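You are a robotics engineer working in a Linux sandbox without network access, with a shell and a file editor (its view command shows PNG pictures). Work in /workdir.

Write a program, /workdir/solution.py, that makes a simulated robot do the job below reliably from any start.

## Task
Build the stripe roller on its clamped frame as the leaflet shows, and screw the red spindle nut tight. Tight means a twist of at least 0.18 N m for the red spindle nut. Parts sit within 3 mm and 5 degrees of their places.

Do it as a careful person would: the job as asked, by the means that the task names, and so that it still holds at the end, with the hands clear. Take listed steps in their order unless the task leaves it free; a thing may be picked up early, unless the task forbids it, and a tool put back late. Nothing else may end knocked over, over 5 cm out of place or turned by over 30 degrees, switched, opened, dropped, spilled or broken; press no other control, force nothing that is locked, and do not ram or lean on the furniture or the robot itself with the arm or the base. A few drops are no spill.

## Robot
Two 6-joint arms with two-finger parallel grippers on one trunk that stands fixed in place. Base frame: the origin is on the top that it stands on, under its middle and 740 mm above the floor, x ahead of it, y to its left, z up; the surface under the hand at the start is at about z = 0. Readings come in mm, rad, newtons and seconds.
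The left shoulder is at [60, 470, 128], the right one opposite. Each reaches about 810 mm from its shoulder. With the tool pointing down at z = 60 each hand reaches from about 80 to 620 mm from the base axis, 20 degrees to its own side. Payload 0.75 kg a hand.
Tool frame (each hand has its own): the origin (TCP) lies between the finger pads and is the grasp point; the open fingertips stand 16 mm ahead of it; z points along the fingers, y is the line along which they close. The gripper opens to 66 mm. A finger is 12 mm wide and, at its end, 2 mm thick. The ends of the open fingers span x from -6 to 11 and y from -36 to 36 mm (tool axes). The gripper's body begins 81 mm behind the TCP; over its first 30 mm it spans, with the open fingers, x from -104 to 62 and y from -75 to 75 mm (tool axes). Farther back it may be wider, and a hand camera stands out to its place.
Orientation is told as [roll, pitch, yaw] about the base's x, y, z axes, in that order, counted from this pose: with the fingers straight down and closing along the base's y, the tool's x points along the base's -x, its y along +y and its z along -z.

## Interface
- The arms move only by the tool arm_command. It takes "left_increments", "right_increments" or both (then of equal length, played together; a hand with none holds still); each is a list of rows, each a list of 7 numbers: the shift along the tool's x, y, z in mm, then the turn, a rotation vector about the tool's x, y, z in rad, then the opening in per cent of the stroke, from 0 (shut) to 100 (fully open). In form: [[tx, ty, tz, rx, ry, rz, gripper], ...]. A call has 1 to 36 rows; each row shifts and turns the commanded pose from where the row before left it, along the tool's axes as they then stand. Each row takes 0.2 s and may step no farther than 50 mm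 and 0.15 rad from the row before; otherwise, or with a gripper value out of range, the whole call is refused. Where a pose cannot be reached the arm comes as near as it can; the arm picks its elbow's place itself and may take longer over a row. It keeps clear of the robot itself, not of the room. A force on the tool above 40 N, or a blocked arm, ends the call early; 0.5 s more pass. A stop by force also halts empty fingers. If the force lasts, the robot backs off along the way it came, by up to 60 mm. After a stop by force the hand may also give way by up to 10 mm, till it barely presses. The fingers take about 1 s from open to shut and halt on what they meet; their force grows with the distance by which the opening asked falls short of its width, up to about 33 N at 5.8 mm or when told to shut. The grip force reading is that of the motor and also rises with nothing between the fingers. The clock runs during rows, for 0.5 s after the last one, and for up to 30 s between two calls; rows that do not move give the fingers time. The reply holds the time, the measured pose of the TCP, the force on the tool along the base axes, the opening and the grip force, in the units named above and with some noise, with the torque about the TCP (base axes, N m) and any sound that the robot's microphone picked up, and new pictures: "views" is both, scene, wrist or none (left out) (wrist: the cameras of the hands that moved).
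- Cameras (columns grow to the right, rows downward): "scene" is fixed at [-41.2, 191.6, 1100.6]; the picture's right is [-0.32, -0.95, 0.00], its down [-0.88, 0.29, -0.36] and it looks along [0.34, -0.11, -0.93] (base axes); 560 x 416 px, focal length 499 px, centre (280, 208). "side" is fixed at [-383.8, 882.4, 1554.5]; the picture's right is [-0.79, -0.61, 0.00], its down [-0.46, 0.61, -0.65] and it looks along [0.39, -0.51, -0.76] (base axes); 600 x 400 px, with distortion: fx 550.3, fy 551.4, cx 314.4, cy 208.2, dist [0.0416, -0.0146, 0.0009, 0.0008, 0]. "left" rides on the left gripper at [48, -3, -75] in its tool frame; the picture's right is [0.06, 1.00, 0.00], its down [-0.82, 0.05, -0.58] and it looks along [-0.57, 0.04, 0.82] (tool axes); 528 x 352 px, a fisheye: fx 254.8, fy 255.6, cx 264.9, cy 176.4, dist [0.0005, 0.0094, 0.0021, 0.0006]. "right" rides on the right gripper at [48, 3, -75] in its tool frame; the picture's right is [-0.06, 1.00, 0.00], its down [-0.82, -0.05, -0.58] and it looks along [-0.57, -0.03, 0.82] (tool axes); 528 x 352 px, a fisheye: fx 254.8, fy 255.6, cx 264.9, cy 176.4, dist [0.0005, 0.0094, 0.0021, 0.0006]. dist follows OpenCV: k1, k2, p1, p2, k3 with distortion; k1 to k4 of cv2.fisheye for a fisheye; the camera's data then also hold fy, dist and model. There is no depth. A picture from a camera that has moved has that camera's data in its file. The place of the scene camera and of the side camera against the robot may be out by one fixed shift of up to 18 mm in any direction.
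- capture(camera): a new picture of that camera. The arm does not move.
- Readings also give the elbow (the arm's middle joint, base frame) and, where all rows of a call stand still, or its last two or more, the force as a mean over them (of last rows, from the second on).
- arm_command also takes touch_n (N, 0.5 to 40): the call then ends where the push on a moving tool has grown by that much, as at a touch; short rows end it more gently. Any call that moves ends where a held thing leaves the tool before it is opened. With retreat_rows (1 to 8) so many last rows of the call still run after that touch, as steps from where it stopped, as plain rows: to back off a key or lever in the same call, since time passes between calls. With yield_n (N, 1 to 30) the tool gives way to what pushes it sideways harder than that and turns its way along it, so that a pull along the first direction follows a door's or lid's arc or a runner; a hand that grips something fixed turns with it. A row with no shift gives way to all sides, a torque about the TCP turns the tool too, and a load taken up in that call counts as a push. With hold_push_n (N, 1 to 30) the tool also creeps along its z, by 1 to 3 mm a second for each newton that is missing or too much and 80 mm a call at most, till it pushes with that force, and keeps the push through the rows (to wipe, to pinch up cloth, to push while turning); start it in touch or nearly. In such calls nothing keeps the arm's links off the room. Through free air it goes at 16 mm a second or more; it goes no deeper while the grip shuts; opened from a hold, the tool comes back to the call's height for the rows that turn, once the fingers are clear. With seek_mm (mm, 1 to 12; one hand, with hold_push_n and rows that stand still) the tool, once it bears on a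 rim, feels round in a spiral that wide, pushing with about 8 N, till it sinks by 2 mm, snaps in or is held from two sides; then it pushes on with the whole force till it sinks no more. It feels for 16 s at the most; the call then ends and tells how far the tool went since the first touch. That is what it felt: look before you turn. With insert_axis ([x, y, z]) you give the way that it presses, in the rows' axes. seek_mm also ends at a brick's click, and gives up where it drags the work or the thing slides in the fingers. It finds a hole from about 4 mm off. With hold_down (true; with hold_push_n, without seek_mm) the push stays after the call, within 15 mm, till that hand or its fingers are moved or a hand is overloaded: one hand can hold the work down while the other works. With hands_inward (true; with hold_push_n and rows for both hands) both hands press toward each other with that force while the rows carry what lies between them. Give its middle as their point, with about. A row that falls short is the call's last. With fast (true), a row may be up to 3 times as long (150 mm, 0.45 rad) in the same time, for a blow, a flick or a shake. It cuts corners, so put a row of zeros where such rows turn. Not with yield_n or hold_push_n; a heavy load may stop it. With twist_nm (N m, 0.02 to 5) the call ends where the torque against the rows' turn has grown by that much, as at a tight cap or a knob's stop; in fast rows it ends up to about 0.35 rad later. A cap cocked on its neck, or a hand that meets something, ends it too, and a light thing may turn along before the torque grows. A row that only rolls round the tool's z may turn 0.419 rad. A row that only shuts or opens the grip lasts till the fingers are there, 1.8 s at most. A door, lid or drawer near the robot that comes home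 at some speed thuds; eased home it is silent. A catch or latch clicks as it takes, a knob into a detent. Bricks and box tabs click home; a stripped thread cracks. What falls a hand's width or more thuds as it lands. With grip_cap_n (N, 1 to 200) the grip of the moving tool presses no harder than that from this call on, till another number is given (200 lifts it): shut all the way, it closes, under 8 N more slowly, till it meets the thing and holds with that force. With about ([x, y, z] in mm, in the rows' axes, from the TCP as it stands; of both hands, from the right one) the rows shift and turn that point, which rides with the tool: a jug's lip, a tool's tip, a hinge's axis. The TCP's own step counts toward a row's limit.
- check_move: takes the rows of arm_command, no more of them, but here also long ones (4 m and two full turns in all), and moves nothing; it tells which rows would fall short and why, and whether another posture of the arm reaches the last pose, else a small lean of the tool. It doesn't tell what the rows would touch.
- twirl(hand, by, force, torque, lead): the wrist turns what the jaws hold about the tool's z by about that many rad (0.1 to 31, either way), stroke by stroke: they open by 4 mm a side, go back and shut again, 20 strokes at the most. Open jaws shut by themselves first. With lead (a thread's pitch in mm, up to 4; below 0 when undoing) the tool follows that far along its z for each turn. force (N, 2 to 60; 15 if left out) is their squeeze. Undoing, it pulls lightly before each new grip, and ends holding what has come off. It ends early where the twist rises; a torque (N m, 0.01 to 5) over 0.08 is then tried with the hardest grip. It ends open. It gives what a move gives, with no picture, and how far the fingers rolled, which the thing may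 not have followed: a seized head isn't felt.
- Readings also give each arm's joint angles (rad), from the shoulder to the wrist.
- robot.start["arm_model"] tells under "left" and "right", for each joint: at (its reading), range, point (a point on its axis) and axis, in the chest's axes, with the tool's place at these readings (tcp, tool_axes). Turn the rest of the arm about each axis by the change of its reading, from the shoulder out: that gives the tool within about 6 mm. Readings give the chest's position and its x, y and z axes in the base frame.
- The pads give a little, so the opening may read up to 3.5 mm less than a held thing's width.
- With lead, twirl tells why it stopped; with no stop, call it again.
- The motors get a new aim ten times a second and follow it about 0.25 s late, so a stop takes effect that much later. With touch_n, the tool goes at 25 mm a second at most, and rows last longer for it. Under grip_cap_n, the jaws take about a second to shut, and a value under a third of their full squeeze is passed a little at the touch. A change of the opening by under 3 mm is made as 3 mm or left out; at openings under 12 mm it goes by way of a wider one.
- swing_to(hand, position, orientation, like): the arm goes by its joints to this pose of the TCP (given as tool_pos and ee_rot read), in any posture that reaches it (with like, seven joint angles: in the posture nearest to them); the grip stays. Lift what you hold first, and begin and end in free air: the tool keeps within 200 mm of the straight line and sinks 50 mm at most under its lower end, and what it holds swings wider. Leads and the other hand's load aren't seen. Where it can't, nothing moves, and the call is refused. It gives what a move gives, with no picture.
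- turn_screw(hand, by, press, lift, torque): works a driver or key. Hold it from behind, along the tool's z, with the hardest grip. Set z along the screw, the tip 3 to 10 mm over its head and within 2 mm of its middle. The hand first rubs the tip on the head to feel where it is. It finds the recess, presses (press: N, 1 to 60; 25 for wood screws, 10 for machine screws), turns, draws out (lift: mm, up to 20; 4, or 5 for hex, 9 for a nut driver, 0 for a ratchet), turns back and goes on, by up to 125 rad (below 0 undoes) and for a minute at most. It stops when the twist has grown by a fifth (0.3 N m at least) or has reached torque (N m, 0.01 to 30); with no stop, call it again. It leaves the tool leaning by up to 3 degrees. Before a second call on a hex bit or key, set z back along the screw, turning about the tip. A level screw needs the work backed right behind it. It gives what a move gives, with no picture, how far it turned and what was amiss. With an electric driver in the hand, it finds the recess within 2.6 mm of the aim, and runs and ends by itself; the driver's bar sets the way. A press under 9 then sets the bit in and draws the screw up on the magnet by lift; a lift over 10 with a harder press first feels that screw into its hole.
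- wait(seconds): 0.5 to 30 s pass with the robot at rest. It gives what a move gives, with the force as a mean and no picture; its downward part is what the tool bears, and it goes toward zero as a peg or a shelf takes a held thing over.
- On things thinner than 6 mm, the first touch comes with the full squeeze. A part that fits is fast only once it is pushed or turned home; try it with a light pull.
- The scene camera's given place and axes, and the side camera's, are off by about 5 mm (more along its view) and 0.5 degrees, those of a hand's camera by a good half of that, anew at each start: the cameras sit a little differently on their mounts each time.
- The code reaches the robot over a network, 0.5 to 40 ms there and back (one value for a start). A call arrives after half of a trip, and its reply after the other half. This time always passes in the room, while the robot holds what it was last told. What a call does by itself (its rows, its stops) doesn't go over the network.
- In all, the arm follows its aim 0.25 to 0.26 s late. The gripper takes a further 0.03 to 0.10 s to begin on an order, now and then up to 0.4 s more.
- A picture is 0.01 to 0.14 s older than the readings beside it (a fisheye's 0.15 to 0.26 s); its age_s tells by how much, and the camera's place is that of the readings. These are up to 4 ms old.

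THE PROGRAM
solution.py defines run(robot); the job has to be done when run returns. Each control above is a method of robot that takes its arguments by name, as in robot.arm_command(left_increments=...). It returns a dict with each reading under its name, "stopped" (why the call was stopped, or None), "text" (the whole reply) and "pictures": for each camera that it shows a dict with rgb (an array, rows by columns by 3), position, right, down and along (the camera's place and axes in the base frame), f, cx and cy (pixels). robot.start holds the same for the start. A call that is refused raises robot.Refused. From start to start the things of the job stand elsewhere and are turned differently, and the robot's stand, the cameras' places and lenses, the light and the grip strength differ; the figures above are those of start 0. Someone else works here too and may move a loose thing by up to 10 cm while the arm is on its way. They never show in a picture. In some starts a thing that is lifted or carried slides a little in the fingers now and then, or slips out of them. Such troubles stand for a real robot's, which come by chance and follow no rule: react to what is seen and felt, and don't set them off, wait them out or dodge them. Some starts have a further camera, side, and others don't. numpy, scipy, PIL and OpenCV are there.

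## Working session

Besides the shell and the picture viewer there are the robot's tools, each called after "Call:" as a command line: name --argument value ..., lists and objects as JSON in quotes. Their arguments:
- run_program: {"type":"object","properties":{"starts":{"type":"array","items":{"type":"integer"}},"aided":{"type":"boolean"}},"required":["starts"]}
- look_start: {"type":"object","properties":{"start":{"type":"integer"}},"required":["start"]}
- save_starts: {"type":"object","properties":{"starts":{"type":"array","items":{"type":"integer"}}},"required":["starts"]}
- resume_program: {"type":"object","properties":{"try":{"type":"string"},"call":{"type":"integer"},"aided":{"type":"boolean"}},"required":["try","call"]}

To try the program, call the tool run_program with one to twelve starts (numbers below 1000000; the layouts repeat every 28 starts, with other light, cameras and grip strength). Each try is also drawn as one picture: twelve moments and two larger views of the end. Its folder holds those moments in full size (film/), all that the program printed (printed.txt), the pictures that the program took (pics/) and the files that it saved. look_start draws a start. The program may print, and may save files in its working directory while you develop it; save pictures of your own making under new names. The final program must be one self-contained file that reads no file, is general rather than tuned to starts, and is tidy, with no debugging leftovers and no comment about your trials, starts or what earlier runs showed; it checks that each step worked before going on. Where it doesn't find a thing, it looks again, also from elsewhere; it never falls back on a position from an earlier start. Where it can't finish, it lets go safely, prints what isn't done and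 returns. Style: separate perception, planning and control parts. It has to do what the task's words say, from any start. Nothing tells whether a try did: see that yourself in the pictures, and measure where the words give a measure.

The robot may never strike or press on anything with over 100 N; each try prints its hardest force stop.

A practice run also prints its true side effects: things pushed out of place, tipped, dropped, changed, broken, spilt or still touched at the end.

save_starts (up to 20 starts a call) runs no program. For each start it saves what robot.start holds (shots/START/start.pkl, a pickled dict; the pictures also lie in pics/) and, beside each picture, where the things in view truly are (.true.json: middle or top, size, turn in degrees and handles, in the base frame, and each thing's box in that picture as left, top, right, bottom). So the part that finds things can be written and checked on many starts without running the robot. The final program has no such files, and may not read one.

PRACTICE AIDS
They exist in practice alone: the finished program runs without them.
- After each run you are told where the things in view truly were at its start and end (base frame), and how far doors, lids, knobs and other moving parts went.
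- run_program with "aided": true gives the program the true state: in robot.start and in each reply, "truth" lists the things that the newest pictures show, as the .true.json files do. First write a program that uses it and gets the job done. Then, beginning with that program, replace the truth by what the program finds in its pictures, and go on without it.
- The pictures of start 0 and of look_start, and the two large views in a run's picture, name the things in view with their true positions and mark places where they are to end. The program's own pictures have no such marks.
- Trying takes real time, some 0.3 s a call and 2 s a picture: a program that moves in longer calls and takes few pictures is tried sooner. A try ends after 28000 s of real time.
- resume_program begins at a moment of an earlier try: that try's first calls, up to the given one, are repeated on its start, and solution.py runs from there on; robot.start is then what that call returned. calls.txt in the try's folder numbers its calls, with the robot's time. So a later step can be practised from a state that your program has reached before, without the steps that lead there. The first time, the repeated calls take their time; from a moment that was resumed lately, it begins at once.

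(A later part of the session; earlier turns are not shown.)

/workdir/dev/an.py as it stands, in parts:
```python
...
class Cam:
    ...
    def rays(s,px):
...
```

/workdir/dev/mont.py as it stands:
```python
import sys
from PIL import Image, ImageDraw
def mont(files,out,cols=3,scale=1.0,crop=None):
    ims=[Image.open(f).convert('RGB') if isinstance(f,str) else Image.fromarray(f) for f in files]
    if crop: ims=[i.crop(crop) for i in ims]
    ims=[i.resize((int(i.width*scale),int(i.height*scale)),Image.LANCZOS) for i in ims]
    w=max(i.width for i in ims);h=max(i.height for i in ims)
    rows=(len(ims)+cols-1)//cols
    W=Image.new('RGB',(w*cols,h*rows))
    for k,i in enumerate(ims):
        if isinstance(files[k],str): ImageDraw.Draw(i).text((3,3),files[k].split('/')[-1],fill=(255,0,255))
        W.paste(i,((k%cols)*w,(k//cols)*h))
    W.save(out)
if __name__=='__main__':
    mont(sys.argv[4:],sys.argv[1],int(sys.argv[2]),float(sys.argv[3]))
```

View /workdir/tmp/a.png

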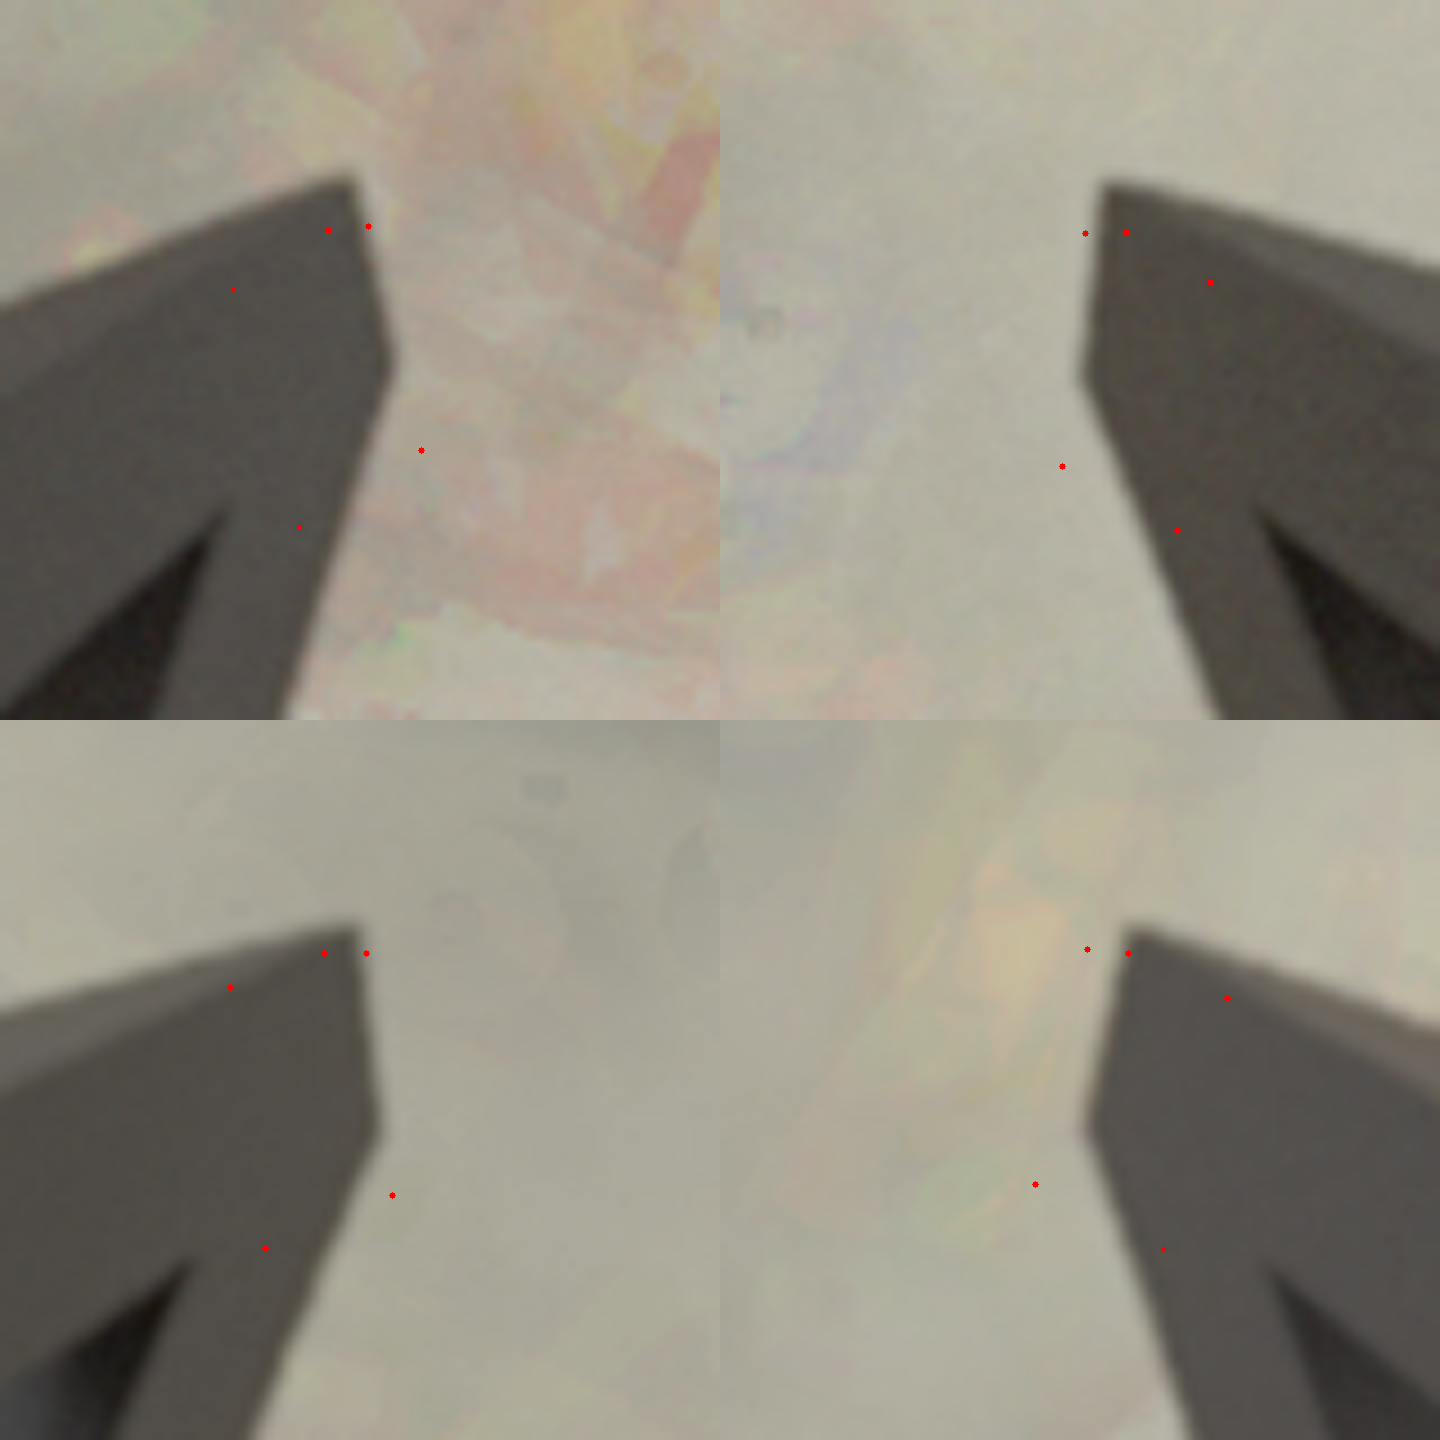

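```bash
cd /workdir; cat > src/00_head.py <<'E'
"""Build the stripe roller on its clamped frame and screw the spindle nut tight.

Lengths are in mm and angles in rad, in the base frame unless said otherwise.
The file has five parts: geometry, perception, the model of the arms, planning and control.
"""
import math
from dataclasses import dataclass, field

import cv2
import numpy as np
from scipy import ndimage
from scipy.spatial.transform import Rotation


@dataclass(frozen=True)
class Kind:
    """A sort of part: an upright cylinder with a bore. hue is its tint against the table."""
    name: str
    radius: float
    height: float
    bore: float
    hub: float = 0.0
    hue: float = None


ORANGE = Kind("orange end disc", 20.0, 10.0, 4.5, hue=-38.0)
YELLOW = Kind("wide yellow ring", 26.5, 26.0, 4.5, hub=11.0, hue=-80.0)
BLUE = Kind("narrow blue ring", 26.5, 13.0, 4.5, hub=11.0, hue=126.0)
BLACK = Kind("short black spacer", 13.0, 10.0, 4.5)
WHITE = Kind("long white spacer", 13.0, 20.0, 4.5)
NUT = Kind("red spindle nut", 16.0, 16.0, 3.85, hue=0.0)
KINDS = (YELLOW, BLUE, ORANGE, NUT, WHITE, BLACK)

# The leaflet's order, from the collar up.
STEPS = (ORANGE, YELLOW, BLACK, BLUE, WHITE, BLUE, BLACK, YELLOW, ORANGE, NUT)

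# The frame, along its board from the board's middle, and above the table.
BOARD_HALF = np.array([120.0, 35.5])
BOARD_TOP = 12.0
SPINDLE_ALONG = 80.5
SPINDLE_RADIUS = 4.0
COLLAR_TOP = 42.0
SPINDLE_SHOULDER = 178.0
SPINDLE_TOP = 199.0
HANDLE_ALONG = (-140.0, -16.0)
HANDLE_HEIGHT = 110.0

# The part of the table where things are looked for: x from, x to, y from, y to.
WORK_AREA = (-10.0, 600.0, -630.0, 330.0)

FINGERTIP = 16.0
FULL_OPENING = 66.0

E
cat > src/10_geometry.py <<'E'

# --------------------------------------------------------------------------------------
# Geometry
# --------------------------------------------------------------------------------------

UP = np.array([0.0, 0.0, 1.0])
POINTING_DOWN = np.diag([-1.0, 1.0, -1.0])


def rotation(vector):
    """The matrix of a rotation vector."""
    x, y, z = vector
    angle = math.sqrt(x * x + y * y + z * z)
    if angle < 1e-12:
        return np.eye(3)
    x, y, z = x / angle, y / angle, z / angle
    c, s = math.cos(angle), math.sin(angle)
    t = 1.0 - c
    return np.array([[t * x * x + c, t * x * y - s * z, t * x * z + s * y],
                     [t * x * y + s * z, t * y * y + c, t * y * z - s * x],
                     [t * x * z - s * y, t * y * z + s * x, t * z * z + c]])


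def rotation_vector(matrix):
    return Rotation.from_matrix(matrix).as_rotvec()


def orthonormal(matrix):
    u, _, vt = np.linalg.svd(matrix)
    return u @ vt


def unit(vectors):
    return vectors / np.maximum(np.linalg.norm(vectors, axis=-1, keepdims=True), 1e-9)


def at_height(xy, z):
    xy = np.asarray(xy, float)[..., :2]
    return np.concatenate([xy, np.broadcast_to(z, xy.shape[:-1])[..., None]], -1)


def heading(angle):
    """Level unit vectors at these angles from the x axis."""
    return np.stack([np.cos(angle), np.sin(angle), np.zeros_like(angle)], -1)


def around(count):
    return heading(np.linspace(0.0, 2 * np.pi, count, endpoint=False))


def distance_xy(a, b):
    return float(np.hypot(a[0] - b[0], a[1] - b[1]))


@dataclass
class Pose:
    """A place and three axes (the columns of a matrix)."""
    position: np.ndarray
    axes: np.ndarray

    def to_world(self, points):
        return self.position + np.asarray(points, float) @ self.axes.T

    def to_local(self, points):
        return (np.asarray(points, float) - self.position) @ self.axes

    def carrying(self, local):
        return Pose(self.to_world(local.position), self.axes @ local.axes)

    def seeing(self, other):
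        return Pose(self.to_local(other.position), self.axes.T @ other.axes)

    def shifted(self, shift):
        return Pose(self.position + shift, self.axes)


class Lens:
    """Turns points in a camera's axes into pixels, and pixels into rays."""

    def __init__(self, picture):
        self.focal = np.array([picture["f"], picture.get("fy", picture["f"])])
        self.centre = np.array([picture["cx"], picture["cy"]]) - 0.5
        self.fisheye = picture.get("model") == "fisheye"
        self.k = np.array(picture.get("dist", [0.0] * 5), float)

    def _fisheye_gain(self, angle):
        k, t = self.k, angle * angle
        return 1 + t * (k[0] + t * (k[1] + t * (k[2] + t * k[3])))

    def pixels(self, points):
        if self.fisheye:
            off_axis = np.hypot(points[..., 0], points[..., 1]) + 1e-9
            angle = np.arctan2(off_axis, points[..., 2])
            flat = points[..., :2] * (angle * self._fisheye_gain(angle) / off_axis)[..., None]
        else:
            k = self.k
            x, y = (points[..., i] / np.maximum(points[..., 2], 1.0) for i in (0, 1))
            r = x * x + y * y
            gain = 1 + r * (k[0] + r * (k[1] + r * k[4]))
            flat = np.stack([x * gain + 2 * k[2] * x * y + k[3] * (r + 2 * x * x),
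                             y * gain + k[2] * (r + 2 * y * y) + 2 * k[3] * x * y], -1)
        return flat * self.focal + self.centre

    def fisheye_rays(self, pixels):
        flat = (np.asarray(pixels, float) - self.centre) / self.focal
        seen = np.linalg.norm(flat, axis=-1, keepdims=True) + 1e-9
        angle = seen
        for _ in range(8):
            angle = seen / self._fisheye_gain(angle)
        return np.concatenate([flat * np.sin(angle) / seen, np.cos(angle)], -1)

E
cat > src/20_perception.py <<'E'

# --------------------------------------------------------------------------------------
# Perception
# --------------------------------------------------------------------------------------

GRID = 2.0
WOOD_HUE = -46.0


def told_place(picture):
    axes = np.column_stack([picture["right"], picture["down"], picture["along"]])
    return Pose(np.array(picture["position"], float), orthonormal(axes))


def table_grid(area, step):
    x0, x1, y0, y1 = area
    return np.stack(np.meshgrid(np.arange(x0, x1, step), np.arange(y0, y1, step),
                                indexing="ij"), -1)


def sample(image, pixels):
    """An image's values at these pixels, of any shape."""
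    shape = pixels.shape[:-1]
    table = pixels.reshape(shape[0], -1, 2).astype(np.float32)
    values = cv2.remap(image, table, None, cv2.INTER_LINEAR, borderMode=cv2.BORDER_REPLICATE)
    return values.reshape(shape + image.shape[2:])


class View:
    """A picture with its camera's place. Colours are told against the table's own."""

    def __init__(self, picture, place):
        self.lens = Lens(picture)
        self.place = place
        rgb = cv2.GaussianBlur(np.asarray(picture["rgb"], np.float32), (0, 0), 0.7)
        self.logs = np.log(rgb + 12.0)
        self.light = self.logs.mean(-1)
        tint = self.logs[..., [0, 2]] - self.logs[..., [1]]
        self.tint = tint - self._table_tint(tint)
        self.saturation = np.linalg.norm(self.tint, axis=-1)
        self.hue = np.degrees(np.arctan2(self.tint[..., 1], self.tint[..., 0]))

    def _table_tint(self, tint):
        usual = np.array([0.0, -0.11], np.float32)
        points = at_height(table_grid((60, 480, -560, 250), 8.0), 0.0).reshape(-1, 3)
        pixels = self.pixels(points[self.shows(points)])
        if len(pixels) < 50:
            return usual
        tints, light = sample(tint, pixels), sample(self.light, pixels)
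        plain = np.linalg.norm(tints - usual, axis=-1) < 0.2
        plain &= light > np.percentile(light, 70) - 0.4
        return np.median(tints[plain], 0) if plain.sum() > 20 else usual

    def pixels(self, points):
        return self.lens.pixels(self.place.to_local(points))

    def inside(self, pixels, margin=1.0):
        rows, columns = self.light.shape
        within = np.all((pixels > margin) & (pixels < [columns - 1 - margin, rows - 1 - margin]), -1)
        if self.lens.fisheye:
            within &= np.linalg.norm(pixels - self.lens.centre, axis=-1) < 0.5 * columns - margin
        return within

    def shows(self, points):
        return self.inside(self.pixels(points))

    def scale(self, point):
        """Pixels per mm at a point."""
        return self.lens.focal[0] / np.linalg.norm(point - self.place.position)

    def tinted(self, hue, spread=16.0):
        off = (self.hue - hue + 180.0) % 360.0 - 180.0
        return np.minimum(self.saturation, 0.6) * np.exp(-0.5 * (off / spread) ** 2)

    def likeness(self, kind):
        """An image that is higher on a part of this kind than on the table round it."""
        if kind.hue is not None:
            return self.tinted(kind.hue)
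        colourful = np.maximum(self.saturation - 0.14, 0.0)
        if kind is WHITE:
            return self.light - 2.0 * colourful
        neutral = np.clip(0.45 * self.tint[..., 0] + 0.9 * self.tint[..., 1], -0.02, 0.07)
        return 2.5 * neutral - self.light - 2.0 * colourful


# ---- Fitting outlines to edges


@dataclass
class Fit:
    """The fitted numbers and, for each point of the outline, whether an edge lies on it."""
    values: np.ndarray
    on_edge: np.ndarray


def nearest_edges(image, pixels, normals, reach):
    """How far along each normal the strongest near edge lies, and how strong it is."""
    steps = np.arange(-reach - 1.0, reach + 1.01, 0.5)
    profiles = sample(image, pixels[:, None] + normals[:, None] * steps[None, :, None])
    slopes = np.linalg.norm(np.atleast_3d(profiles[:, 2:] - profiles[:, :-2]), axis=-1)
    steps = steps[1:-1]
    best = np.argmax(slopes * np.exp(-0.5 * (steps / reach) ** 2), 1).clip(1, len(steps) - 2)
    before, peak, after = (slopes[np.arange(len(pixels)), best + i] for i in (-1, 0, 1))
    between = 0.5 * (before - after) / np.minimum(before - 2 * peak + after, -1e-6)
    return steps[best] + 0.5 * between.clip(-1, 1), peak


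def fit_outline(view, outline, guess, spread, reach, image=None):
    """Fit outline(values), pairs of pixels close together along it, to the picture's edges.

    spread tells how far each value may be from its guess; reach is the first search in pixels.
    """
    image = view.logs if image is None else image
    guess, spread = np.asarray(guess, float), np.asarray(spread, float)
    values = guess.copy()
    for width in (reach, max(0.6 * reach, 1.5), max(0.3 * reach, 1.5), 1.5):
        pixels, onward = outline(values)
        normals = unit(onward - pixels) @ np.array([[0.0, -1.0], [1.0, 0.0]])
        offsets, strength = nearest_edges(image, pixels, normals, width)
        strength = strength * view.inside(pixels)
        slopes = np.stack([((outline(values + 0.01 * step)[0] - pixels) * normals).sum(1) / 0.01
                           for step in np.diag(spread)], 1)
        change, trust = np.zeros(len(values)), np.minimum(strength / 0.08, 1.0) ** 2
        for _ in range(4):
            weights = trust / (1 + ((offsets - slopes @ change) / (0.3 * width)) ** 2) / 0.5
            change = np.linalg.solve(slopes.T @ (slopes * weights[:, None]) + np.eye(len(values)),
                                     slopes.T @ (weights * offsets) - (values - guess) / spread)
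        values += change * spread
    return Fit(values, (np.abs(offsets - slopes @ change) < 0.9) & (strength > 0.025))


RIM_POINTS = 40


def part_edges(kind, top, eye):
    """Pairs of points, in the part's own axes, on the circles that show as edges from eye."""
    spokes = around(RIM_POINTS)
    facing = spokes @ unit(top.to_local(eye) * [1, 1, 0])
    near_side = spokes[facing * distance_xy(top.to_local(eye), (0, 0)) > 1.3 * kind.radius]
    circles = [spokes * radius for radius in (kind.radius, kind.bore, kind.hub) if radius]
    points = np.vstack(circles + [near_side * kind.radius - kind.height * UP])
    return np.stack([points, points @ rotation(0.01 * UP).T])


def fit_part(view, kind, top_of, guess, spread, reach):
    """Fit a part whose top face has the pose top_of(values); gives that pose and a quality."""
    edges = part_edges(kind, top_of(np.asarray(guess, float)), view.place.position)
    fit = fit_outline(view, lambda values: view.pixels(top_of(values).to_world(edges)),
                      guess, spread, reach)
    return top_of(fit.values), float(fit.on_edge.mean())


# ---- Parts on the table


@dataclass
class Sighting:
    """A part seen upright; top is the middle of its top face."""
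    kind: Kind
    top: np.ndarray
    contrast: float
    quality: float


def ring_contrast(view, kind, grid, shown):
    """How much more each place of the grid looks like this kind than its surroundings do."""
    likeness = view.likeness(kind).astype(np.float32)
    top, foot = (cv2.GaussianBlur(sample(likeness, view.pixels(at_height(grid, z))), (0, 0), 0.7)
                 for z in (kind.height, 0.0))
    outside = np.minimum(top, foot)
    body = 0.5 * (kind.radius + max(kind.hub, kind.bore + 1.0))

    def moved(image, shift):
        matrix = np.float32([[1, 0, -shift[1] / GRID], [0, 1, -shift[0] / GRID]])
        return cv2.warpAffine(image, matrix, image.shape[::-1], borderMode=cv2.BORDER_REPLICATE)

    sectors = np.stack([moved(top, spoke * body) - moved(outside, spoke * (kind.radius + 4.5))
                        for spoke in around(12)])
    sectors.sort(0)
    return sectors[2:7].mean(0) * (sectors[2] > 0.02) * shown


def stands_on_table(view, kind, top):
    """Whether most of what lies round a part has the table's colour."""
    ring = at_height(top, 0.0) + around(24) * (kind.radius + 7.0)
    return np.mean(sample(view.saturation, view.pixels(ring)) < 0.14) > 0.5


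def has_own_tone(view, kind, top):
    face = view.pixels(top + around(24) * 0.5 * (kind.radius + max(kind.hub, kind.bore)))
    if kind.hue is not None:
        return np.median(sample(view.tinted(kind.hue).astype(np.float32), face)) > 0.12
    return np.median(sample(view.saturation, face)) < 0.2


def find_parts(view, area=WORK_AREA):
    """The parts that stand upright on the table in this area."""
    eye = view.place.position
    sight = 1.5 * eye[2]
    area = (max(area[0], eye[0] - sight), min(area[1], eye[0] + sight),
            max(area[2], eye[1] - sight), min(area[3], eye[1] + sight))
    if area[1] - area[0] < 20 or area[3] - area[2] < 20:
        return []
    grid = table_grid(area, GRID)
    shown = view.shows(at_height(grid, 10.0)) & (np.linalg.norm(grid - eye[:2], axis=-1) < sight)
    found = []
    for kind in KINDS:
        contrast = ring_contrast(view, kind, grid, shown)
        least = 0.25 if kind is WHITE else 0.09
        peaks = np.argwhere((contrast == ndimage.maximum_filter(contrast, 11)) & (contrast > least))
        for row, column in sorted(peaks, key=lambda peak: -contrast[tuple(peak)])[:8]:
            near = contrast[max(row - 3, 0):row + 4, max(column - 3, 0):column + 4]
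            cells = grid[max(row - 3, 0):row + 4, max(column - 3, 0):column + 4]
            guess = cells[near > 0.85 * near.max()].mean(0)
            top, quality = fit_part(view, kind, lambda xy: Pose(at_height(xy, kind.height), np.eye(3)),
                                    guess, (4.0, 4.0), max(2.0, 3.0 * view.scale(at_height(guess, 0))))
            top = top.position
            if (quality > 0.3 and has_own_tone(view, kind, top) and stands_on_table(view, kind, top)
                    and all(distance_xy(top, other.top) > other.kind.radius for other in found)):
                found.append(Sighting(kind, top, float(contrast[row, column]), quality))
    return found

E
cat > dev/build.py <<'E'
import glob,sys
def source(): return ''.join(open(f).read() for f in sorted(glob.glob('/workdir/src/*.py')))
def load():
    import types; m=types.ModuleType('sol'); sys.modules['sol']=m; open('/workdir/tmp/sol_all.py','w').write(source()); exec(compile(source(),'/workdir/tmp/sol_all.py','exec'),m.__dict__); return m
if __name__=='__main__':
    extra=''.join(open(f).read() for f in sys.argv[1:])
    open('/workdir/solution.py','w').write(source().rstrip('\n')+'\n'+extra); compile(open('/workdir/solution.py').read(),'s','exec')
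E
cat > dev/t_parts.py <<'E'
import sys,pickle,json,time; sys.path.insert(0,'/workdir/dev')
import numpy as np, cv2
cv2.setNumThreads(1)
from build import load
S=load()
def one(s):
    st=pickle.load(open(f'/workdir/shots/{s}/start.pkl','rb')); out=[]
    for cn in ('scene','right','left','side'):
        p=st['pictures'][cn]; v=S.View(p,S.told_place(p)); t=time.time(); F=S.find_parts(v); dt=time.time()-t
        T=[t for t in json.load(open(f'/workdir/shots/{s}/pics/000_{cn}.true.json'))['things'] if 'box' in t and t['name'] in [k.name for k in S.KINDS]]
        used=set()
        for f in F:
            px=v.pixels(f.top); m=[i for i,t in enumerate(T) if t['name']==f.kind.name and t['box'][0]<px[0]<t['box'][2] and t['box'][1]<px[1]<t['box'][3]]
            used|=set(m); out.append((s,cn,'hit' if m else 'false',f.kind.name,px,f.contrast,f.quality,f.top,(f.top[:2]-T[m[0]]['centre'][:2]) if m else None,dt))
        for i,t in enumerate(T):
            b=t['box']; px=np.array([b[0]+b[2],b[1]+b[3]])/2
            if i not in used and v.inside(px,8) and S.distance_xy(t['centre'],v.place.position)<1.3*v.place.position[2]: out.append((s,cn,'miss',t['name'],px,0,0,np.array(t['centre']),None,dt))
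    return out
if __name__=='__main__':
    from multiprocessing import Pool
    R=sum(Pool(2).map(one,range(int(sys.argv[1]),int(sys.argv[2]))),[]); pickle.dump(R,open('/workdir/tmp/tp.pkl','wb'))
    print('time',np.mean([r[-1] for r in R]))
    for cn in ('scene','side','right','left'):
        for k in S.KINDS:
            g=lambda w:[r for r in R if r[1]==cn and r[2]==w and r[3]==k.name]
            pc=lambda X,i,q:np.percentile([r[i] for r in X],q).round(2) if X else ''
            print(cn,k.name[-12:],'hit',len(g('hit')),'miss',len(g('miss')),'false',len(g('false')),'| c',pc(g('hit'),5,[0,5,50]),'q',pc(g('hit'),6,[0,5,50]),'| false c',pc(g('false'),5,[50,100]),'q',pc(g('false'),6,[50,100]))
E
time python3 dev/t_parts.py 0 56
```

```text
time 0.8024072960527292
scene  yellow ring hit 113 miss 3 false 150 | c [0.1  0.49 0.54] q [0.42 0.75 0.89] | false c [0.29 0.38] q [0.49 0.68]
scene ow blue ring hit 111 miss 0 false 0 | c [0.39 0.44 0.51] q [0.76 0.84 0.95] | false c  q 
scene nge end disc hit 112 miss 0 false 208 | c [0.25 0.4  0.5 ] q [0.61 0.85 0.95] | false c [0.15 0.31] q [0.52 0.7 ]
scene  spindle nut hit 53 miss 3 false 13 | c [0.28 0.42 0.51] q [0.64 0.74 0.89] | false c [0.12 0.46] q [0.36 0.62]
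scene white spacer hit 32 miss 24 false 76 | c [0.54 0.56 0.64] q [0.73 0.75 0.84] | false c [0.68 0.9 ] q [0.42 0.64]
scene black spacer hit 75 miss 37 false 177 | c [0.31 0.35 0.49] q [0.49 0.54 0.8 ] | false c [0.43 0.83] q [0.52 0.75]
side  yellow ring hit 115 miss 5 false 77 | c [0.11 0.35 0.49] q [0.39 0.44 0.91] | false c [0.32 0.47] q [0.45 0.68]
side ow blue ring hit 97 miss 8 false 0 | c [0.11 0.22 0.35] q [0.49 0.86 0.95] | false c  q 
side nge end disc hit 98 miss 6 false 186 | c [0.16 0.35 0.45] q [0.46 0.81 0.96] | false c [0.17 0.32] q [0.49 0.69]
side  spindle nut hit 50 miss 4 false 72 | c [0.36 0.4  0.49] q [0.43 0.57 0.82] | false c [0.15 0.34] q [0.38 0.57]
side white spacer hit 1 miss 48 false 28 | c [0.72 0.72 0.72] q [0.85 0.85 0.85] | false c [0.75 1.03] q [0.41 0.62]
side black spacer hit 98 miss 10 false 181 | c [0.46 0.55 0.65] q [0.43 0.47 0.67] | false c [0.57 0.99] q [0.46 0.66]
right  yellow ring hit 86 miss 13 false 73 | c [0.12 0.23 0.52] q [0.33 0.39 0.7 ] | false c [0.2  0.47] q [0.46 0.67]
right ow blue ring hit 63 miss 5 false 0 | c [0.11 0.27 0.5 ] q [0.33 0.6  0.76] | false c  q 
right nge end disc hit 67 miss 0 false 133 | c [0.12 0.27 0.51] q [0.31 0.41 0.86] | false c [0.18 0.32] q [0.43 0.7 ]
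right  spindle nut hit 33 miss 2 false 11 | c [0.37 0.44 0.55] q [0.47 0.5  0.75] | false c [0.15 0.39] q [0.38 0.59]
right white spacer hit 7 miss 28 false 61 | c [0.51 0.53 0.71] q [0.49 0.52 0.65] | false c [0.74 1.11] q [0.37 0.59]
right black spacer hit 48 miss 9 false 169 | c [0.31 0.35 0.59] q [0.35 0.38 0.66] | false c [0.4  0.87] q [0.48 0.71]
left  yellow ring hit 61 miss 0 false 70 | c [0.13 0.25 0.46] q [0.31 0.35 0.75] | false c [0.33 0.46] q [0.42 0.56]
left ow blue ring hit 22 miss 1 false 0 | c [0.18 0.21 0.32] q [0.45 0.59 0.85] | false c  q 
left nge end disc hit 24 miss 0 false 94 | c [0.26 0.3  0.49] q [0.31 0.44 0.82] | false c [0.15 0.26] q [0.53 0.74]
left  spindle nut hit 9 miss 0 false 4 | c [0.41 0.42 0.48] q [0.49 0.49 0.79] | false c [0.14 0.34] q [0.38 0.53]
left white spacer hit 7 miss 9 false 90 | c [0.48 0.49 0.54] q [0.46 0.53 0.85] | false c [0.6  1.01] q [0.36 0.66]
left black spacer hit 17 miss 1 false 148 | c [0.58 0.58 0.64] q [0.35 0.36 0.59] | false c [0.33 0.62] q [0.45 0.68]
real	1m27.771s
user	2m42.381s
sys	0m8.131s
```

```bash
cd /workdir; python3 - <<'E'
import re
p='src/20_perception.py'; s=open(p).read()
i=s.index('# ---- Parts on the table')
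fix='''# ---- The frame and the leaflets


@dataclass
class Footprint:
    """A place on the table with a heading."""
    middle: np.ndarray
    yaw: float

    def pose(self):
        return Pose(at_height(self.middle, 0.0), rotation(self.yaw * UP))


def best_placing(view, image, height, area, yaws, pattern, step=4.0):
    """Where a pattern, drawn at the heading 0, best matches an image of the plane at a height."""
    grid = table_grid(area, step)
    pixels = view.pixels(at_height(grid, height))
    plane = sample(image.astype(np.float32), pixels) * view.inside(pixels).astype(np.float32)
    cells = at_height(table_grid((-240, 241, -240, 241), step), 0.0)
    best = (-np.inf, None)
    for yaw in yaws:
        along, across, _ = np.moveaxis(cells @ rotation(yaw * UP), -1, 0)
        kernel = pattern(along, across).astype(np.float32)
        scores = cv2.filter2D(plane, -1, kernel / kernel[kernel > 0].sum(),
                              borderType=cv2.BORDER_CONSTANT)
        cell = np.unravel_index(scores.argmax(), scores.shape)
        if scores[cell] > best[0]:
            best = (float(scores[cell]), Footprint(grid[cell], yaw))
    return best


def board_pattern(along, across):
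    beyond = np.maximum(np.abs(along) - BOARD_HALF[0], np.abs(across) - BOARD_HALF[1])
    return ((beyond < 0) & (beyond > -20)) - 0.5 * ((beyond > 3) & (beyond < 20))


def board_edges(board, eye):
    """Pairs of points on the board's silhouette, in its own axes."""
    eye = board.pose().to_local(eye)
    edges = []
    for axis, count in ((0, 16), (1, 40)):
        for side in (-1, 1):
            points = np.zeros((2, count, 3))
            points[..., axis] = side * BOARD_HALF[axis]
            points[..., 1 - axis] = np.linspace(-0.95, 0.95, count) * BOARD_HALF[1 - axis] + [[0], [1]]
            points[..., 2] = 0.0 if side * eye[axis] > BOARD_HALF[axis] else BOARD_TOP
            edges.append(points)
    return np.concatenate(edges, 1)


def find_frame(view, area=WORK_AREA):
    """The board, headed from the handle toward the spindle, and the share of its edges seen."""
    wood = np.clip(view.tinted(WOOD_HUE) / 0.25, 0.0, 1.0).astype(np.float32)
    score, board = best_placing(view, wood, BOARD_TOP, area, np.radians(np.arange(0, 180, 4)),
                                board_pattern)
    if score < 0.25:
        return None, 0.0
    edges = board_edges(board, view.place.position)
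    fit = fit_outline(view, lambda v: view.pixels(Footprint(v[:2], v[2]).pose().to_world(edges)),
                      [*board.middle, board.yaw], (8.0, 8.0, 0.06),
                      max(3.0, 6.0 * view.scale(at_height(board.middle, 0.0))), view.tint)
    handle = np.linspace([HANDLE_ALONG[0], 0, HANDLE_HEIGHT], [HANDLE_ALONG[1], 0, HANDLE_HEIGHT], 20)
    red = view.tinted(NUT.hue).astype(np.float32)
    boards = [Footprint(fit.values[:2], fit.values[2] + turn) for turn in (0.0, np.pi)]
    redness = [sample(red, view.pixels(board.pose().to_world(handle))).mean() for board in boards]
    if max(redness) - min(redness) < 0.06:
        return None, 0.0
    return boards[int(np.argmax(redness))], float(fit.on_edge.mean())


def leaflet_pattern(along, across):
    length = np.abs(across) < LEAFLET_HALF_WIDTH
    return length * (((along > 0) & (along < 14)) * 1.0 - ((along < 0) & (along > -14)))


def find_leaflets(view):
    """The middles of the leaflets' front edges, headed away from the robot."""
    paper = np.clip((view.light - view.table_light - 0.2) / 0.2, 0, 1) * (view.saturation < 0.16)
    found = []
    for y_from, y_to in ((-480, 100), (300, 720)):
        area = (400, 600, y_from - LEAFLET_HALF_WIDTH, y_to + LEAFLET_HALF_WIDTH)
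        score, leaflet = best_placing(view, paper, 0.0, area, np.radians(np.arange(-24, 25, 1.5)),
                                      leaflet_pattern)
        if score > 0.2:
            found.append(leaflet)
    return found


'''
s=s[:i]+fix+s[i:]
s=s.replace('''        self.tint = tint - self._table_tint(tint)
''','''        table_tint, self.table_light = self._table_tone(tint)
        self.tint = tint - table_tint
''').replace('def _table_tint','def _table_tone').replace('''        if len(pixels) < 50:
            return usual
''','''        if len(pixels) < 50:
            return usual, np.median(self.light)
''').replace('''        return np.median(tints[plain], 0) if plain.sum() > 20 else usual
''','''        if plain.sum() < 20:
            return usual, np.median(light)
        return np.median(tints[plain], 0), np.median(light[plain])
''')
open(p,'w').write(s)
p='src/00_head.py'; s=open(p).read()
s=s.replace('# The part of the table','''# A leaflet stands like a tent.
LEAFLET_HALF_WIDTH = 210.0
LEAFLET_DEPTH = 193.0
LEAFLET_HEIGHT = 265.0

# The part of the table''')
open(p,'w').write(s)
E
cat > dev/t_fix.py <<'E'
import sys,pickle,json,time; sys.path.insert(0,'/workdir/dev')
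import numpy as np, cv2
cv2.setNumThreads(1); np.set_printoptions(suppress=True,precision=1,linewidth=200)
from build import load
S=load()
def one(s):
    st=pickle.load(open(f'/workdir/shots/{s}/start.pkl','rb'))
    p=st['pictures']['scene']; v=S.View(p,S.told_place(p)); t=time.time(); b,q=S.find_frame(v); Lf=S.find_leaflets(v); dt=time.time()-t
    T=json.load(open(f'/workdir/shots/{s}/pics/000_scene.true.json'))['things']
    sh=[]
    for f in S.find_parts(v):
        m=[np.array(t['centre'][:2])-f.top[:2] for t in T if t['name']==f.kind.name and S.distance_xy(t['centre'],f.top)<35 and f.quality>.7]
        sh+=m
    sh=np.median(sh,0)
    lt=[t for t in T if 'roller leaflet' in t['name']]
    o=f'{s:2d} sh {sh} '
    if b: sp=b.pose().to_world([80.5,0,0])[:2]+sh; o+=f'spindle {sp} r {np.hypot(sp[0]-60,sp[1]+470):.0f} yaw {np.degrees(b.yaw):.0f} q {q:.2f}'
    else: o+='NO BOARD'
    if lt and Lf:
        t=lt[0]; yaw=np.radians(t['yaw']+90); fr=np.array(t['centre'][:2])-96.5*np.array([np.cos(yaw),np.sin(yaw)])
        o+=f" | leaf err {S.rotation(S.UP*yaw)[:2,:2].T@(Lf[0].middle+sh-fr)} {np.degrees(Lf[0].yaw-yaw):.0f}"
    o+=' '+str([(l.middle.round().tolist(),round(np.degrees(l.yaw))) for l in Lf[1:]])
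    return o
if __name__=='__main__':
    from multiprocessing import Pool
    for o in Pool(2).map(one,sorted(range(int(sys.argv[1]),int(sys.argv[2])),key=lambda s:s%28)): print(o)
E
time python3 dev/t_fix.py 0 56
```

```text
 0 sh [-10.    0.8] spindle [ 323.9 -125.3] r 434 yaw 89 q 0.62 [([584.0, 518.0], 0)]
28 sh [-16.9  -6.9] spindle [ 324.  -124.7] r 435 yaw 89 q 0.81 [([556.0, 498.0], -7)]
 1 sh [-7.7  7.9] spindle [ 324.9 -180.3] r 393 yaw 89 q 0.53 | leaf err [  6.2 -12.3] 0 [([532.0, 438.0], 0)]
29 sh [-18.9  13.8] spindle [ 325.1 -172.4] r 399 yaw 90 q 0.70 | leaf err [ 6.8 -7.4] 2 [([532.0, 434.0], 0)]
 2 sh [ 4.4 -2.2] spindle [ 323.5 -122.5] r 436 yaw 90 q 0.62 [([508.0, 458.0], 0)]
30 sh [10.  15.9] spindle [ 324.5 -123. ] r 436 yaw 90 q 0.74 [([500.0, 498.0], 0)]
 3 sh [  2.9 -14.9] spindle [ 324.2 -178. ] r 394 yaw 90 q 0.62 | leaf err [ 5.4 12. ] 0 [([512.0, 242.0], 0)]
31 sh [-7.2 -7.3] spindle [ 324.8 -172.9] r 398 yaw 90 q 0.68 [([528.0, 438.0], 0)]
 4 sh [-4.2  3.8] spindle [ 274.2 -123.5] r 407 yaw 90 q 0.59 [([528.0, 526.0], 0)]
32 sh [ 1.5 -4.5] spindle [ 274.1 -121.6] r 409 yaw 90 q 0.63 [([460.0, 522.0], 0)]
 5 sh [ -7.9 -11.7] spindle [ 324.4 -174.4] r 397 yaw 90 q 0.76 | leaf err [ 2.6 -3.7] 0 [([528.0, 382.0], 0)]
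33 sh [-5.9  5.8] spindle [ 324.2 -174.4] r 397 yaw 90 q 0.57 [([520.0, 458.0], 0)]
 6 sh [-8.3 -2. ] spindle [ 325.2 -173.3] r 398 yaw 90 q 0.70 [([524.0, 474.0], 0)]
34 sh [1.4 0.2] spindle [ 325.1 -172.7] r 398 yaw 90 q 0.74 [([512.0, 470.0], 0)]
 7 sh [ 14.9 -13. ] spindle [ 275.2 -173.3] r 367 yaw 90 q 0.74 []
35 sh [-14.6   3.8] spindle [ 277.6 -177.9] r 364 yaw 83 q 0.36 [([492.0, 462.0], 0)]
 8 sh [-8.8  5.7] spindle [ 325.  -173.7] r 397 yaw 90 q 0.70 [([528.0, 410.0], 0)]
36 sh [-11.6   2. ] spindle [ 324.1 -174.8] r 396 yaw 89 q 0.66 [([532.0, 382.0], 0)]
 9 sh [ 0.2 18.2] spindle [ 326.4 -123.7] r 437 yaw 90 q 0.73 [([580.0, 286.0], 2)]
37 sh [-8.4  5. ] spindle [ 323.8 -123.8] r 435 yaw 89 q 0.56 [([532.0, 506.0], 0)]
10 sh [-4.6  9.9] spindle [ 322.9 -175.3] r 395 yaw 90 q 0.56 [([528.0, 446.0], 0)]
38 sh [-5.9 11.4] spindle [ 322.2 -172.3] r 397 yaw 90 q 0.74 | leaf err [5.8 4.5] 0 [([516.0, 458.0], 0)]
11 sh [ 1.4 -0. ] spindle [ 275.3 -122.8] r 409 yaw 89 q 0.60 [([468.0, 466.0], 0)]
39 sh [-13.9   1.9] spindle [ 275.6 -123.6] r 408 yaw 90 q 0.62 [([484.0, 510.0], 0)]
12 sh [ 8.2 -3.4] spindle [ 324.3 -174. ] r 397 yaw 89 q 0.75 [([512.0, 462.0], 0)]
40 sh [-5.3  6.4] spindle [ 323.3 -174.1] r 396 yaw 90 q 0.68 [([520.0, 446.0], 0)]
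13 sh [-1.1 -5.6] NO BOARD [([516.0, 510.0], 0)]
41 sh [-15.9   7.3] spindle [ 323.5 -123.1] r 436 yaw 90 q 0.58 [([528.0, 422.0], 0)]
14 sh [-9.5 19.2] spindle [ 273.2 -122.2] r 408 yaw 90 q 0.61 [([472.0, 422.0], 0)]
42 sh [-9.5  6.6] spindle [ 275.4 -123. ] r 408 yaw 90 q 0.80 [([532.0, 526.0], 0)]
15 sh [ 5.8 -0.1] spindle [ 324.3 -173.3] r 397 yaw 89 q 0.64 [([508.0, 438.0], 0)]
43 sh [-25.5  14.8] spindle [ 322.7 -174.2] r 396 yaw 90 q 0.57 | leaf err [ 8.  -7.2] 0 [([540.0, 226.0], 0)]
16 sh [1.5 9.5] spindle [ 274.4 -122.8] r 408 yaw 90 q 0.68 [([520.0, 482.0], 0)]
44 sh [-8.1 -5.2] spindle [ 277.1 -123.3] r 409 yaw 90 q 0.75 []
17 sh [ 1.9 -0.3] spindle [ 322.8 -125.2] r 434 yaw 89 q 0.60 [([516.0, 498.0], 0)]
45 sh [ -3.3 -15.3] spindle [ 326.1 -127.3] r 434 yaw 90 q 0.49 | leaf err [0.2 5.4] -1 [([516.0, 310.0], -2)]
18 sh [-12.7   1.3] spindle [ 326.7 -172.7] r 399 yaw 90 q 0.71 [([528.0, 414.0], 0)]
46 sh [ -0.9 -10.9] spindle [ 323.8 -171.9] r 398 yaw 90 q 0.63 [([520.0, 146.0], 0)]
19 sh [-5.2  5.3] spindle [ 324.9 -225.2] r 361 yaw 89 q 0.62 [([528.0, 346.0], 0)]
47 sh [-11.4   6.8] spindle [ 326.5 -223.1] r 363 yaw 89 q 0.68 [([536.0, 378.0], 0)]
20 sh [-1.4 -1.3] spindle [ 322. -122.] r 436 yaw 92 q 0.47 []
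48 sh [ 3.1 12.7] spindle [ 325.3 -124.4] r 436 yaw 90 q 0.79 [([516.0, 290.0], 2)]
21 sh [1.1 1.6] spindle [ 323.8 -173.5] r 397 yaw 91 q 0.58 []
49 sh [-0.5 20.3] spindle [ 328.5 -171.2] r 402 yaw 88 q 0.64 [([528.0, 366.0], 0)]
22 sh [0.2 5. ] spindle [ 324.8 -123.7] r 436 yaw 89 q 0.80 [([520.0, 226.0], 0)]
50 sh [ 4.6 -0.6] spindle [ 325.  -122.8] r 437 yaw 90 q 0.70 [([516.0, 450.0], 0)]
23 sh [-4.2  0.4] spindle [ 273.  -173.2] r 365 yaw 91 q 0.43 []
51 sh [ 2.8 -1.3] spindle [ 275.4 -176.2] r 364 yaw 90 q 0.64 [([464.0, 474.0], 0)]
24 sh [-12.   -3.3] spindle [ 325.5 -126. ] r 435 yaw 84 q 0.38 [([528.0, 510.0], 0)]
52 sh [-4.2  2.9] spindle [ 326.7 -127. ] r 434 yaw 87 q 0.49 [([520.0, 506.0], 0)]
25 sh [-14.6  -8. ] spindle [ 325.  -123.9] r 436 yaw 89 q 0.78 []
53 sh [-0.   1.3] spindle [ 324.6 -122.7] r 437 yaw 89 q 0.66 [([524.0, 514.0], 0)]
26 sh [-3.8  4.3] spindle [ 324.9 -223.3] r 362 yaw 90 q 0.77 | leaf err [111.8 425.5] -5 [([580.0, 430.0], 0)]
54 sh [-0.9 -8.2] spindle [ 324.8 -223.4] r 362 yaw 89 q 0.62 [([524.0, 422.0], 0)]
27 sh [ 3.2 20.2] spindle [ 277.2 -123.3] r 409 yaw 90 q 0.84 []
55 sh [-3.6  0.6] spindle [ 274.8 -124.6] r 407 yaw 90 q 0.89 | leaf err [ 5. -2.] 1 [([528.0, 518.0], 0)]
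real	1m15.827s
user	2m20.994s
sys	0m7.550s
```

```bash
cd /workdir; cat > tmp/v.py <<'E'
import sys,pickle; sys.path.insert(0,'dev')
import numpy as np, cv2
from build import load
from mont import mont
S=load(); ims=[]
for s in [13,26,3,46,22,9,35,24,0]:
    st=pickle.load(open(f'shots/{s}/start.pkl','rb')); p=st['pictures']['scene']; v=S.View(p,S.told_place(p)); im=p['rgb'].copy()
    for l in S.find_leaflets(v):
        q=v.pixels(l.pose().to_world([[0,-210,0],[0,210,0]])).astype(int); cv2.line(im,tuple(q[0].tolist()),tuple(q[1].tolist()),(255,0,255),1)
    b,_=S.find_frame(v)
    if b: cv2.polylines(im,[v.pixels(b.pose().to_world([[120,35,12],[120,-35,12],[-120,-35,12],[-120,35,12]])).astype(np.int32)],True,(0,255,255),1)
    cv2.putText(im,str(s),(5,20),0,.7,(255,255,0),2); ims.append(im)
mont(ims,'tmp/a.png',3)
E
python3 tmp/v.py
```

```text
(no output)
```

View /workdir/tmp/a.png

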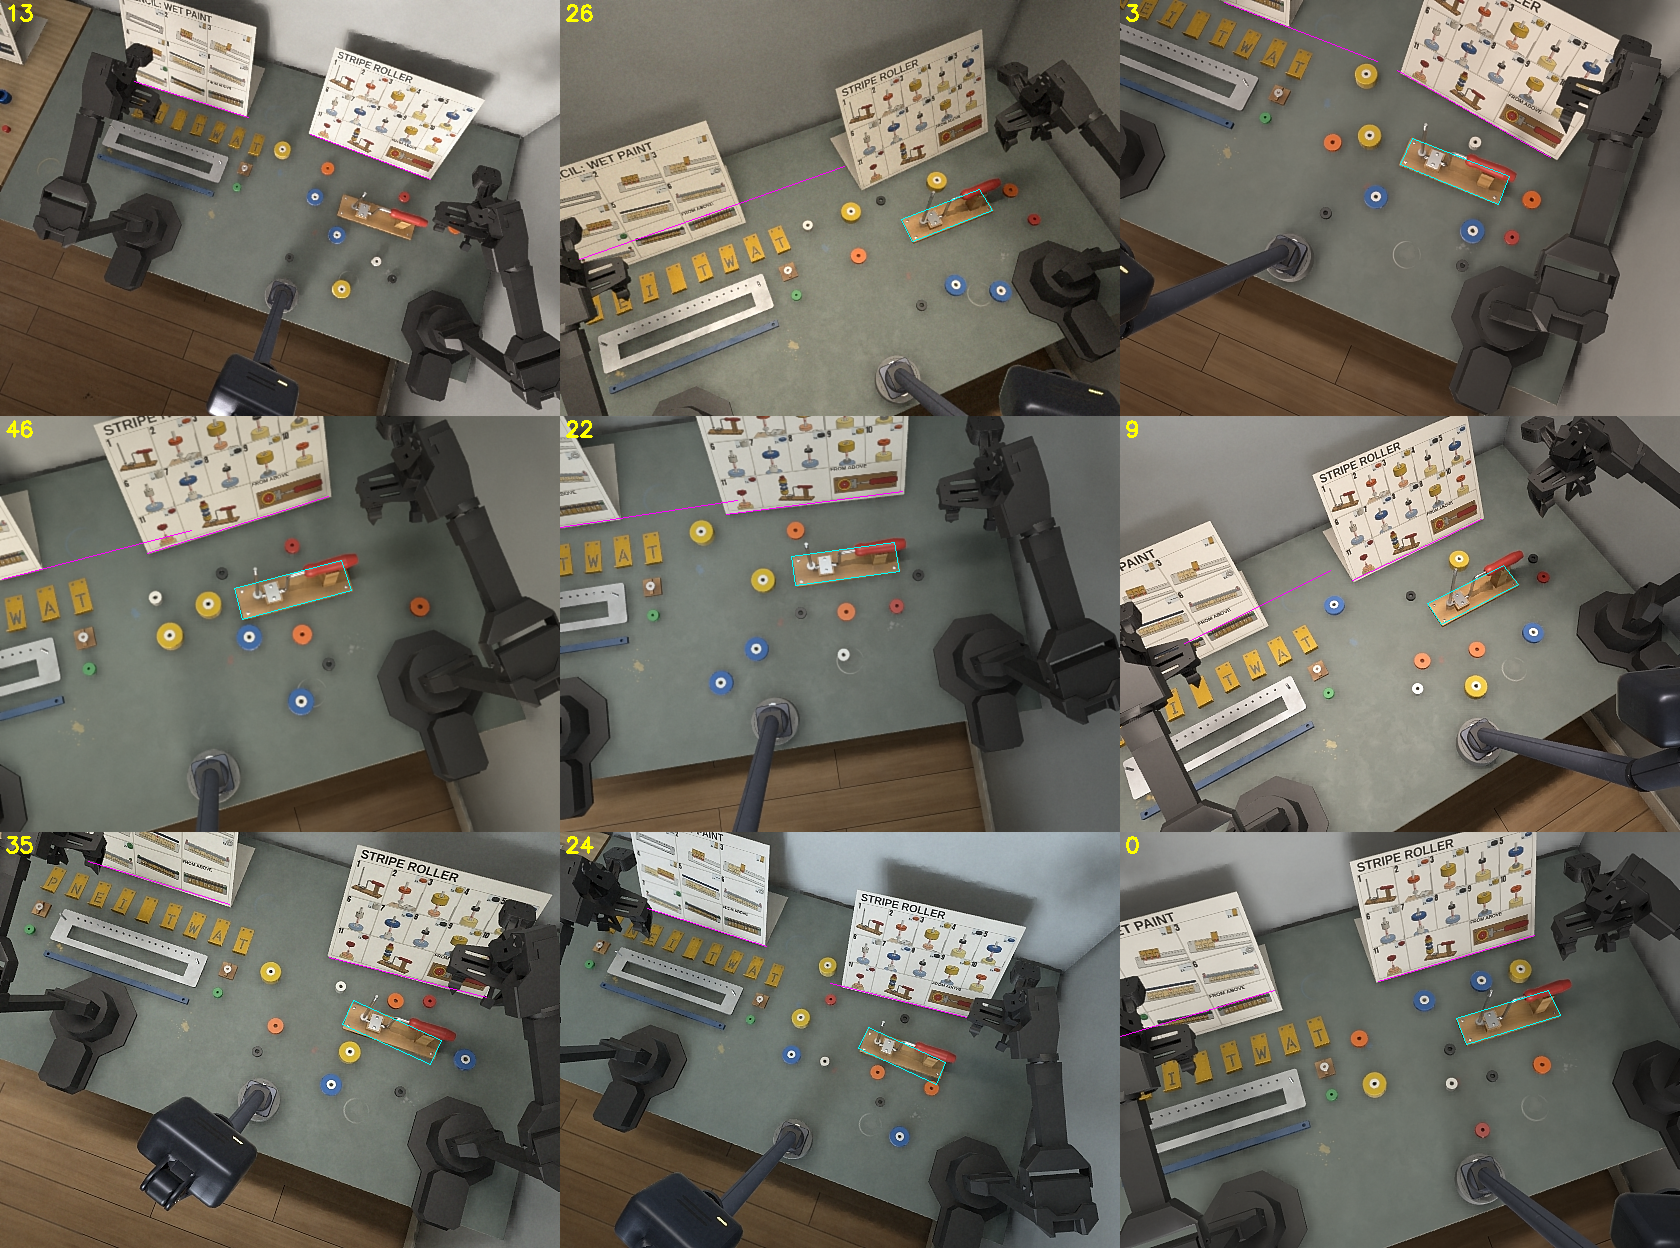

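```bash
cd /workdir; cat > tmp/v.py <<'E'
import sys,pickle; sys.path.insert(0,'dev')
import numpy as np, cv2
from build import load
from mont import mont
np.set_printoptions(suppress=True,precision=2,linewidth=200)
S=load(); ims=[]
for s in [13,26,35,24]:
    st=pickle.load(open(f'shots/{s}/start.pkl','rb')); p=st['pictures']['scene']; v=S.View(p,S.told_place(p))
    g=S.table_grid((200,640,-520,620),2.0)[::-1,::-1]; px=v.pixels(S.at_height(g,6.))
    rgb=S.sample(p['rgb'],px); hue=S.sample(v.hue,px); sat=S.sample(v.saturation,px); li=S.sample(v.light,px)-v.table_light
    h=cv2.applyColorMap(np.clip((hue+90)/90*255,0,255).astype(np.uint8),cv2.COLORMAP_JET)*(sat>.15)[...,None]
    l=cv2.applyColorMap(np.clip((li+.5)/1.3*255,0,255).astype(np.uint8),cv2.COLORMAP_JET)[...,::-1]
    ims+=[rgb,h.astype(np.uint8),l]
    m=(sat>.15)&(hue<-25)&(hue>-70); b=m&(g[...,1]<-80)&(g[...,0]<370); t=m&(g[...,1]>250)&(g[...,0]>380)&(g[...,0]<470)
    print(np.percentile(hue[b],[10,50,90]),np.percentile(sat[b],[10,50,90]),np.percentile(hue[t],[10,50,90]))
mont(ims,'tmp/a.png',3)
E
python3 tmp/v.py
```

```text
[-50.28 -46.28 -36.85] [0.22 0.4  0.49] [-69.05 -64.45 -57.78]
[-51.14 -46.48 -38.5 ] [0.25 0.4  0.59] [-69.26 -65.46 -58.13]
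[-50.99 -45.59 -38.02] [0.24 0.37 0.47] [-69.54 -67.28 -62.9 ]
[-48.74 -44.84 -32.1 ] [0.24 0.39 0.66] [-69.51 -66.82 -61.92]
```

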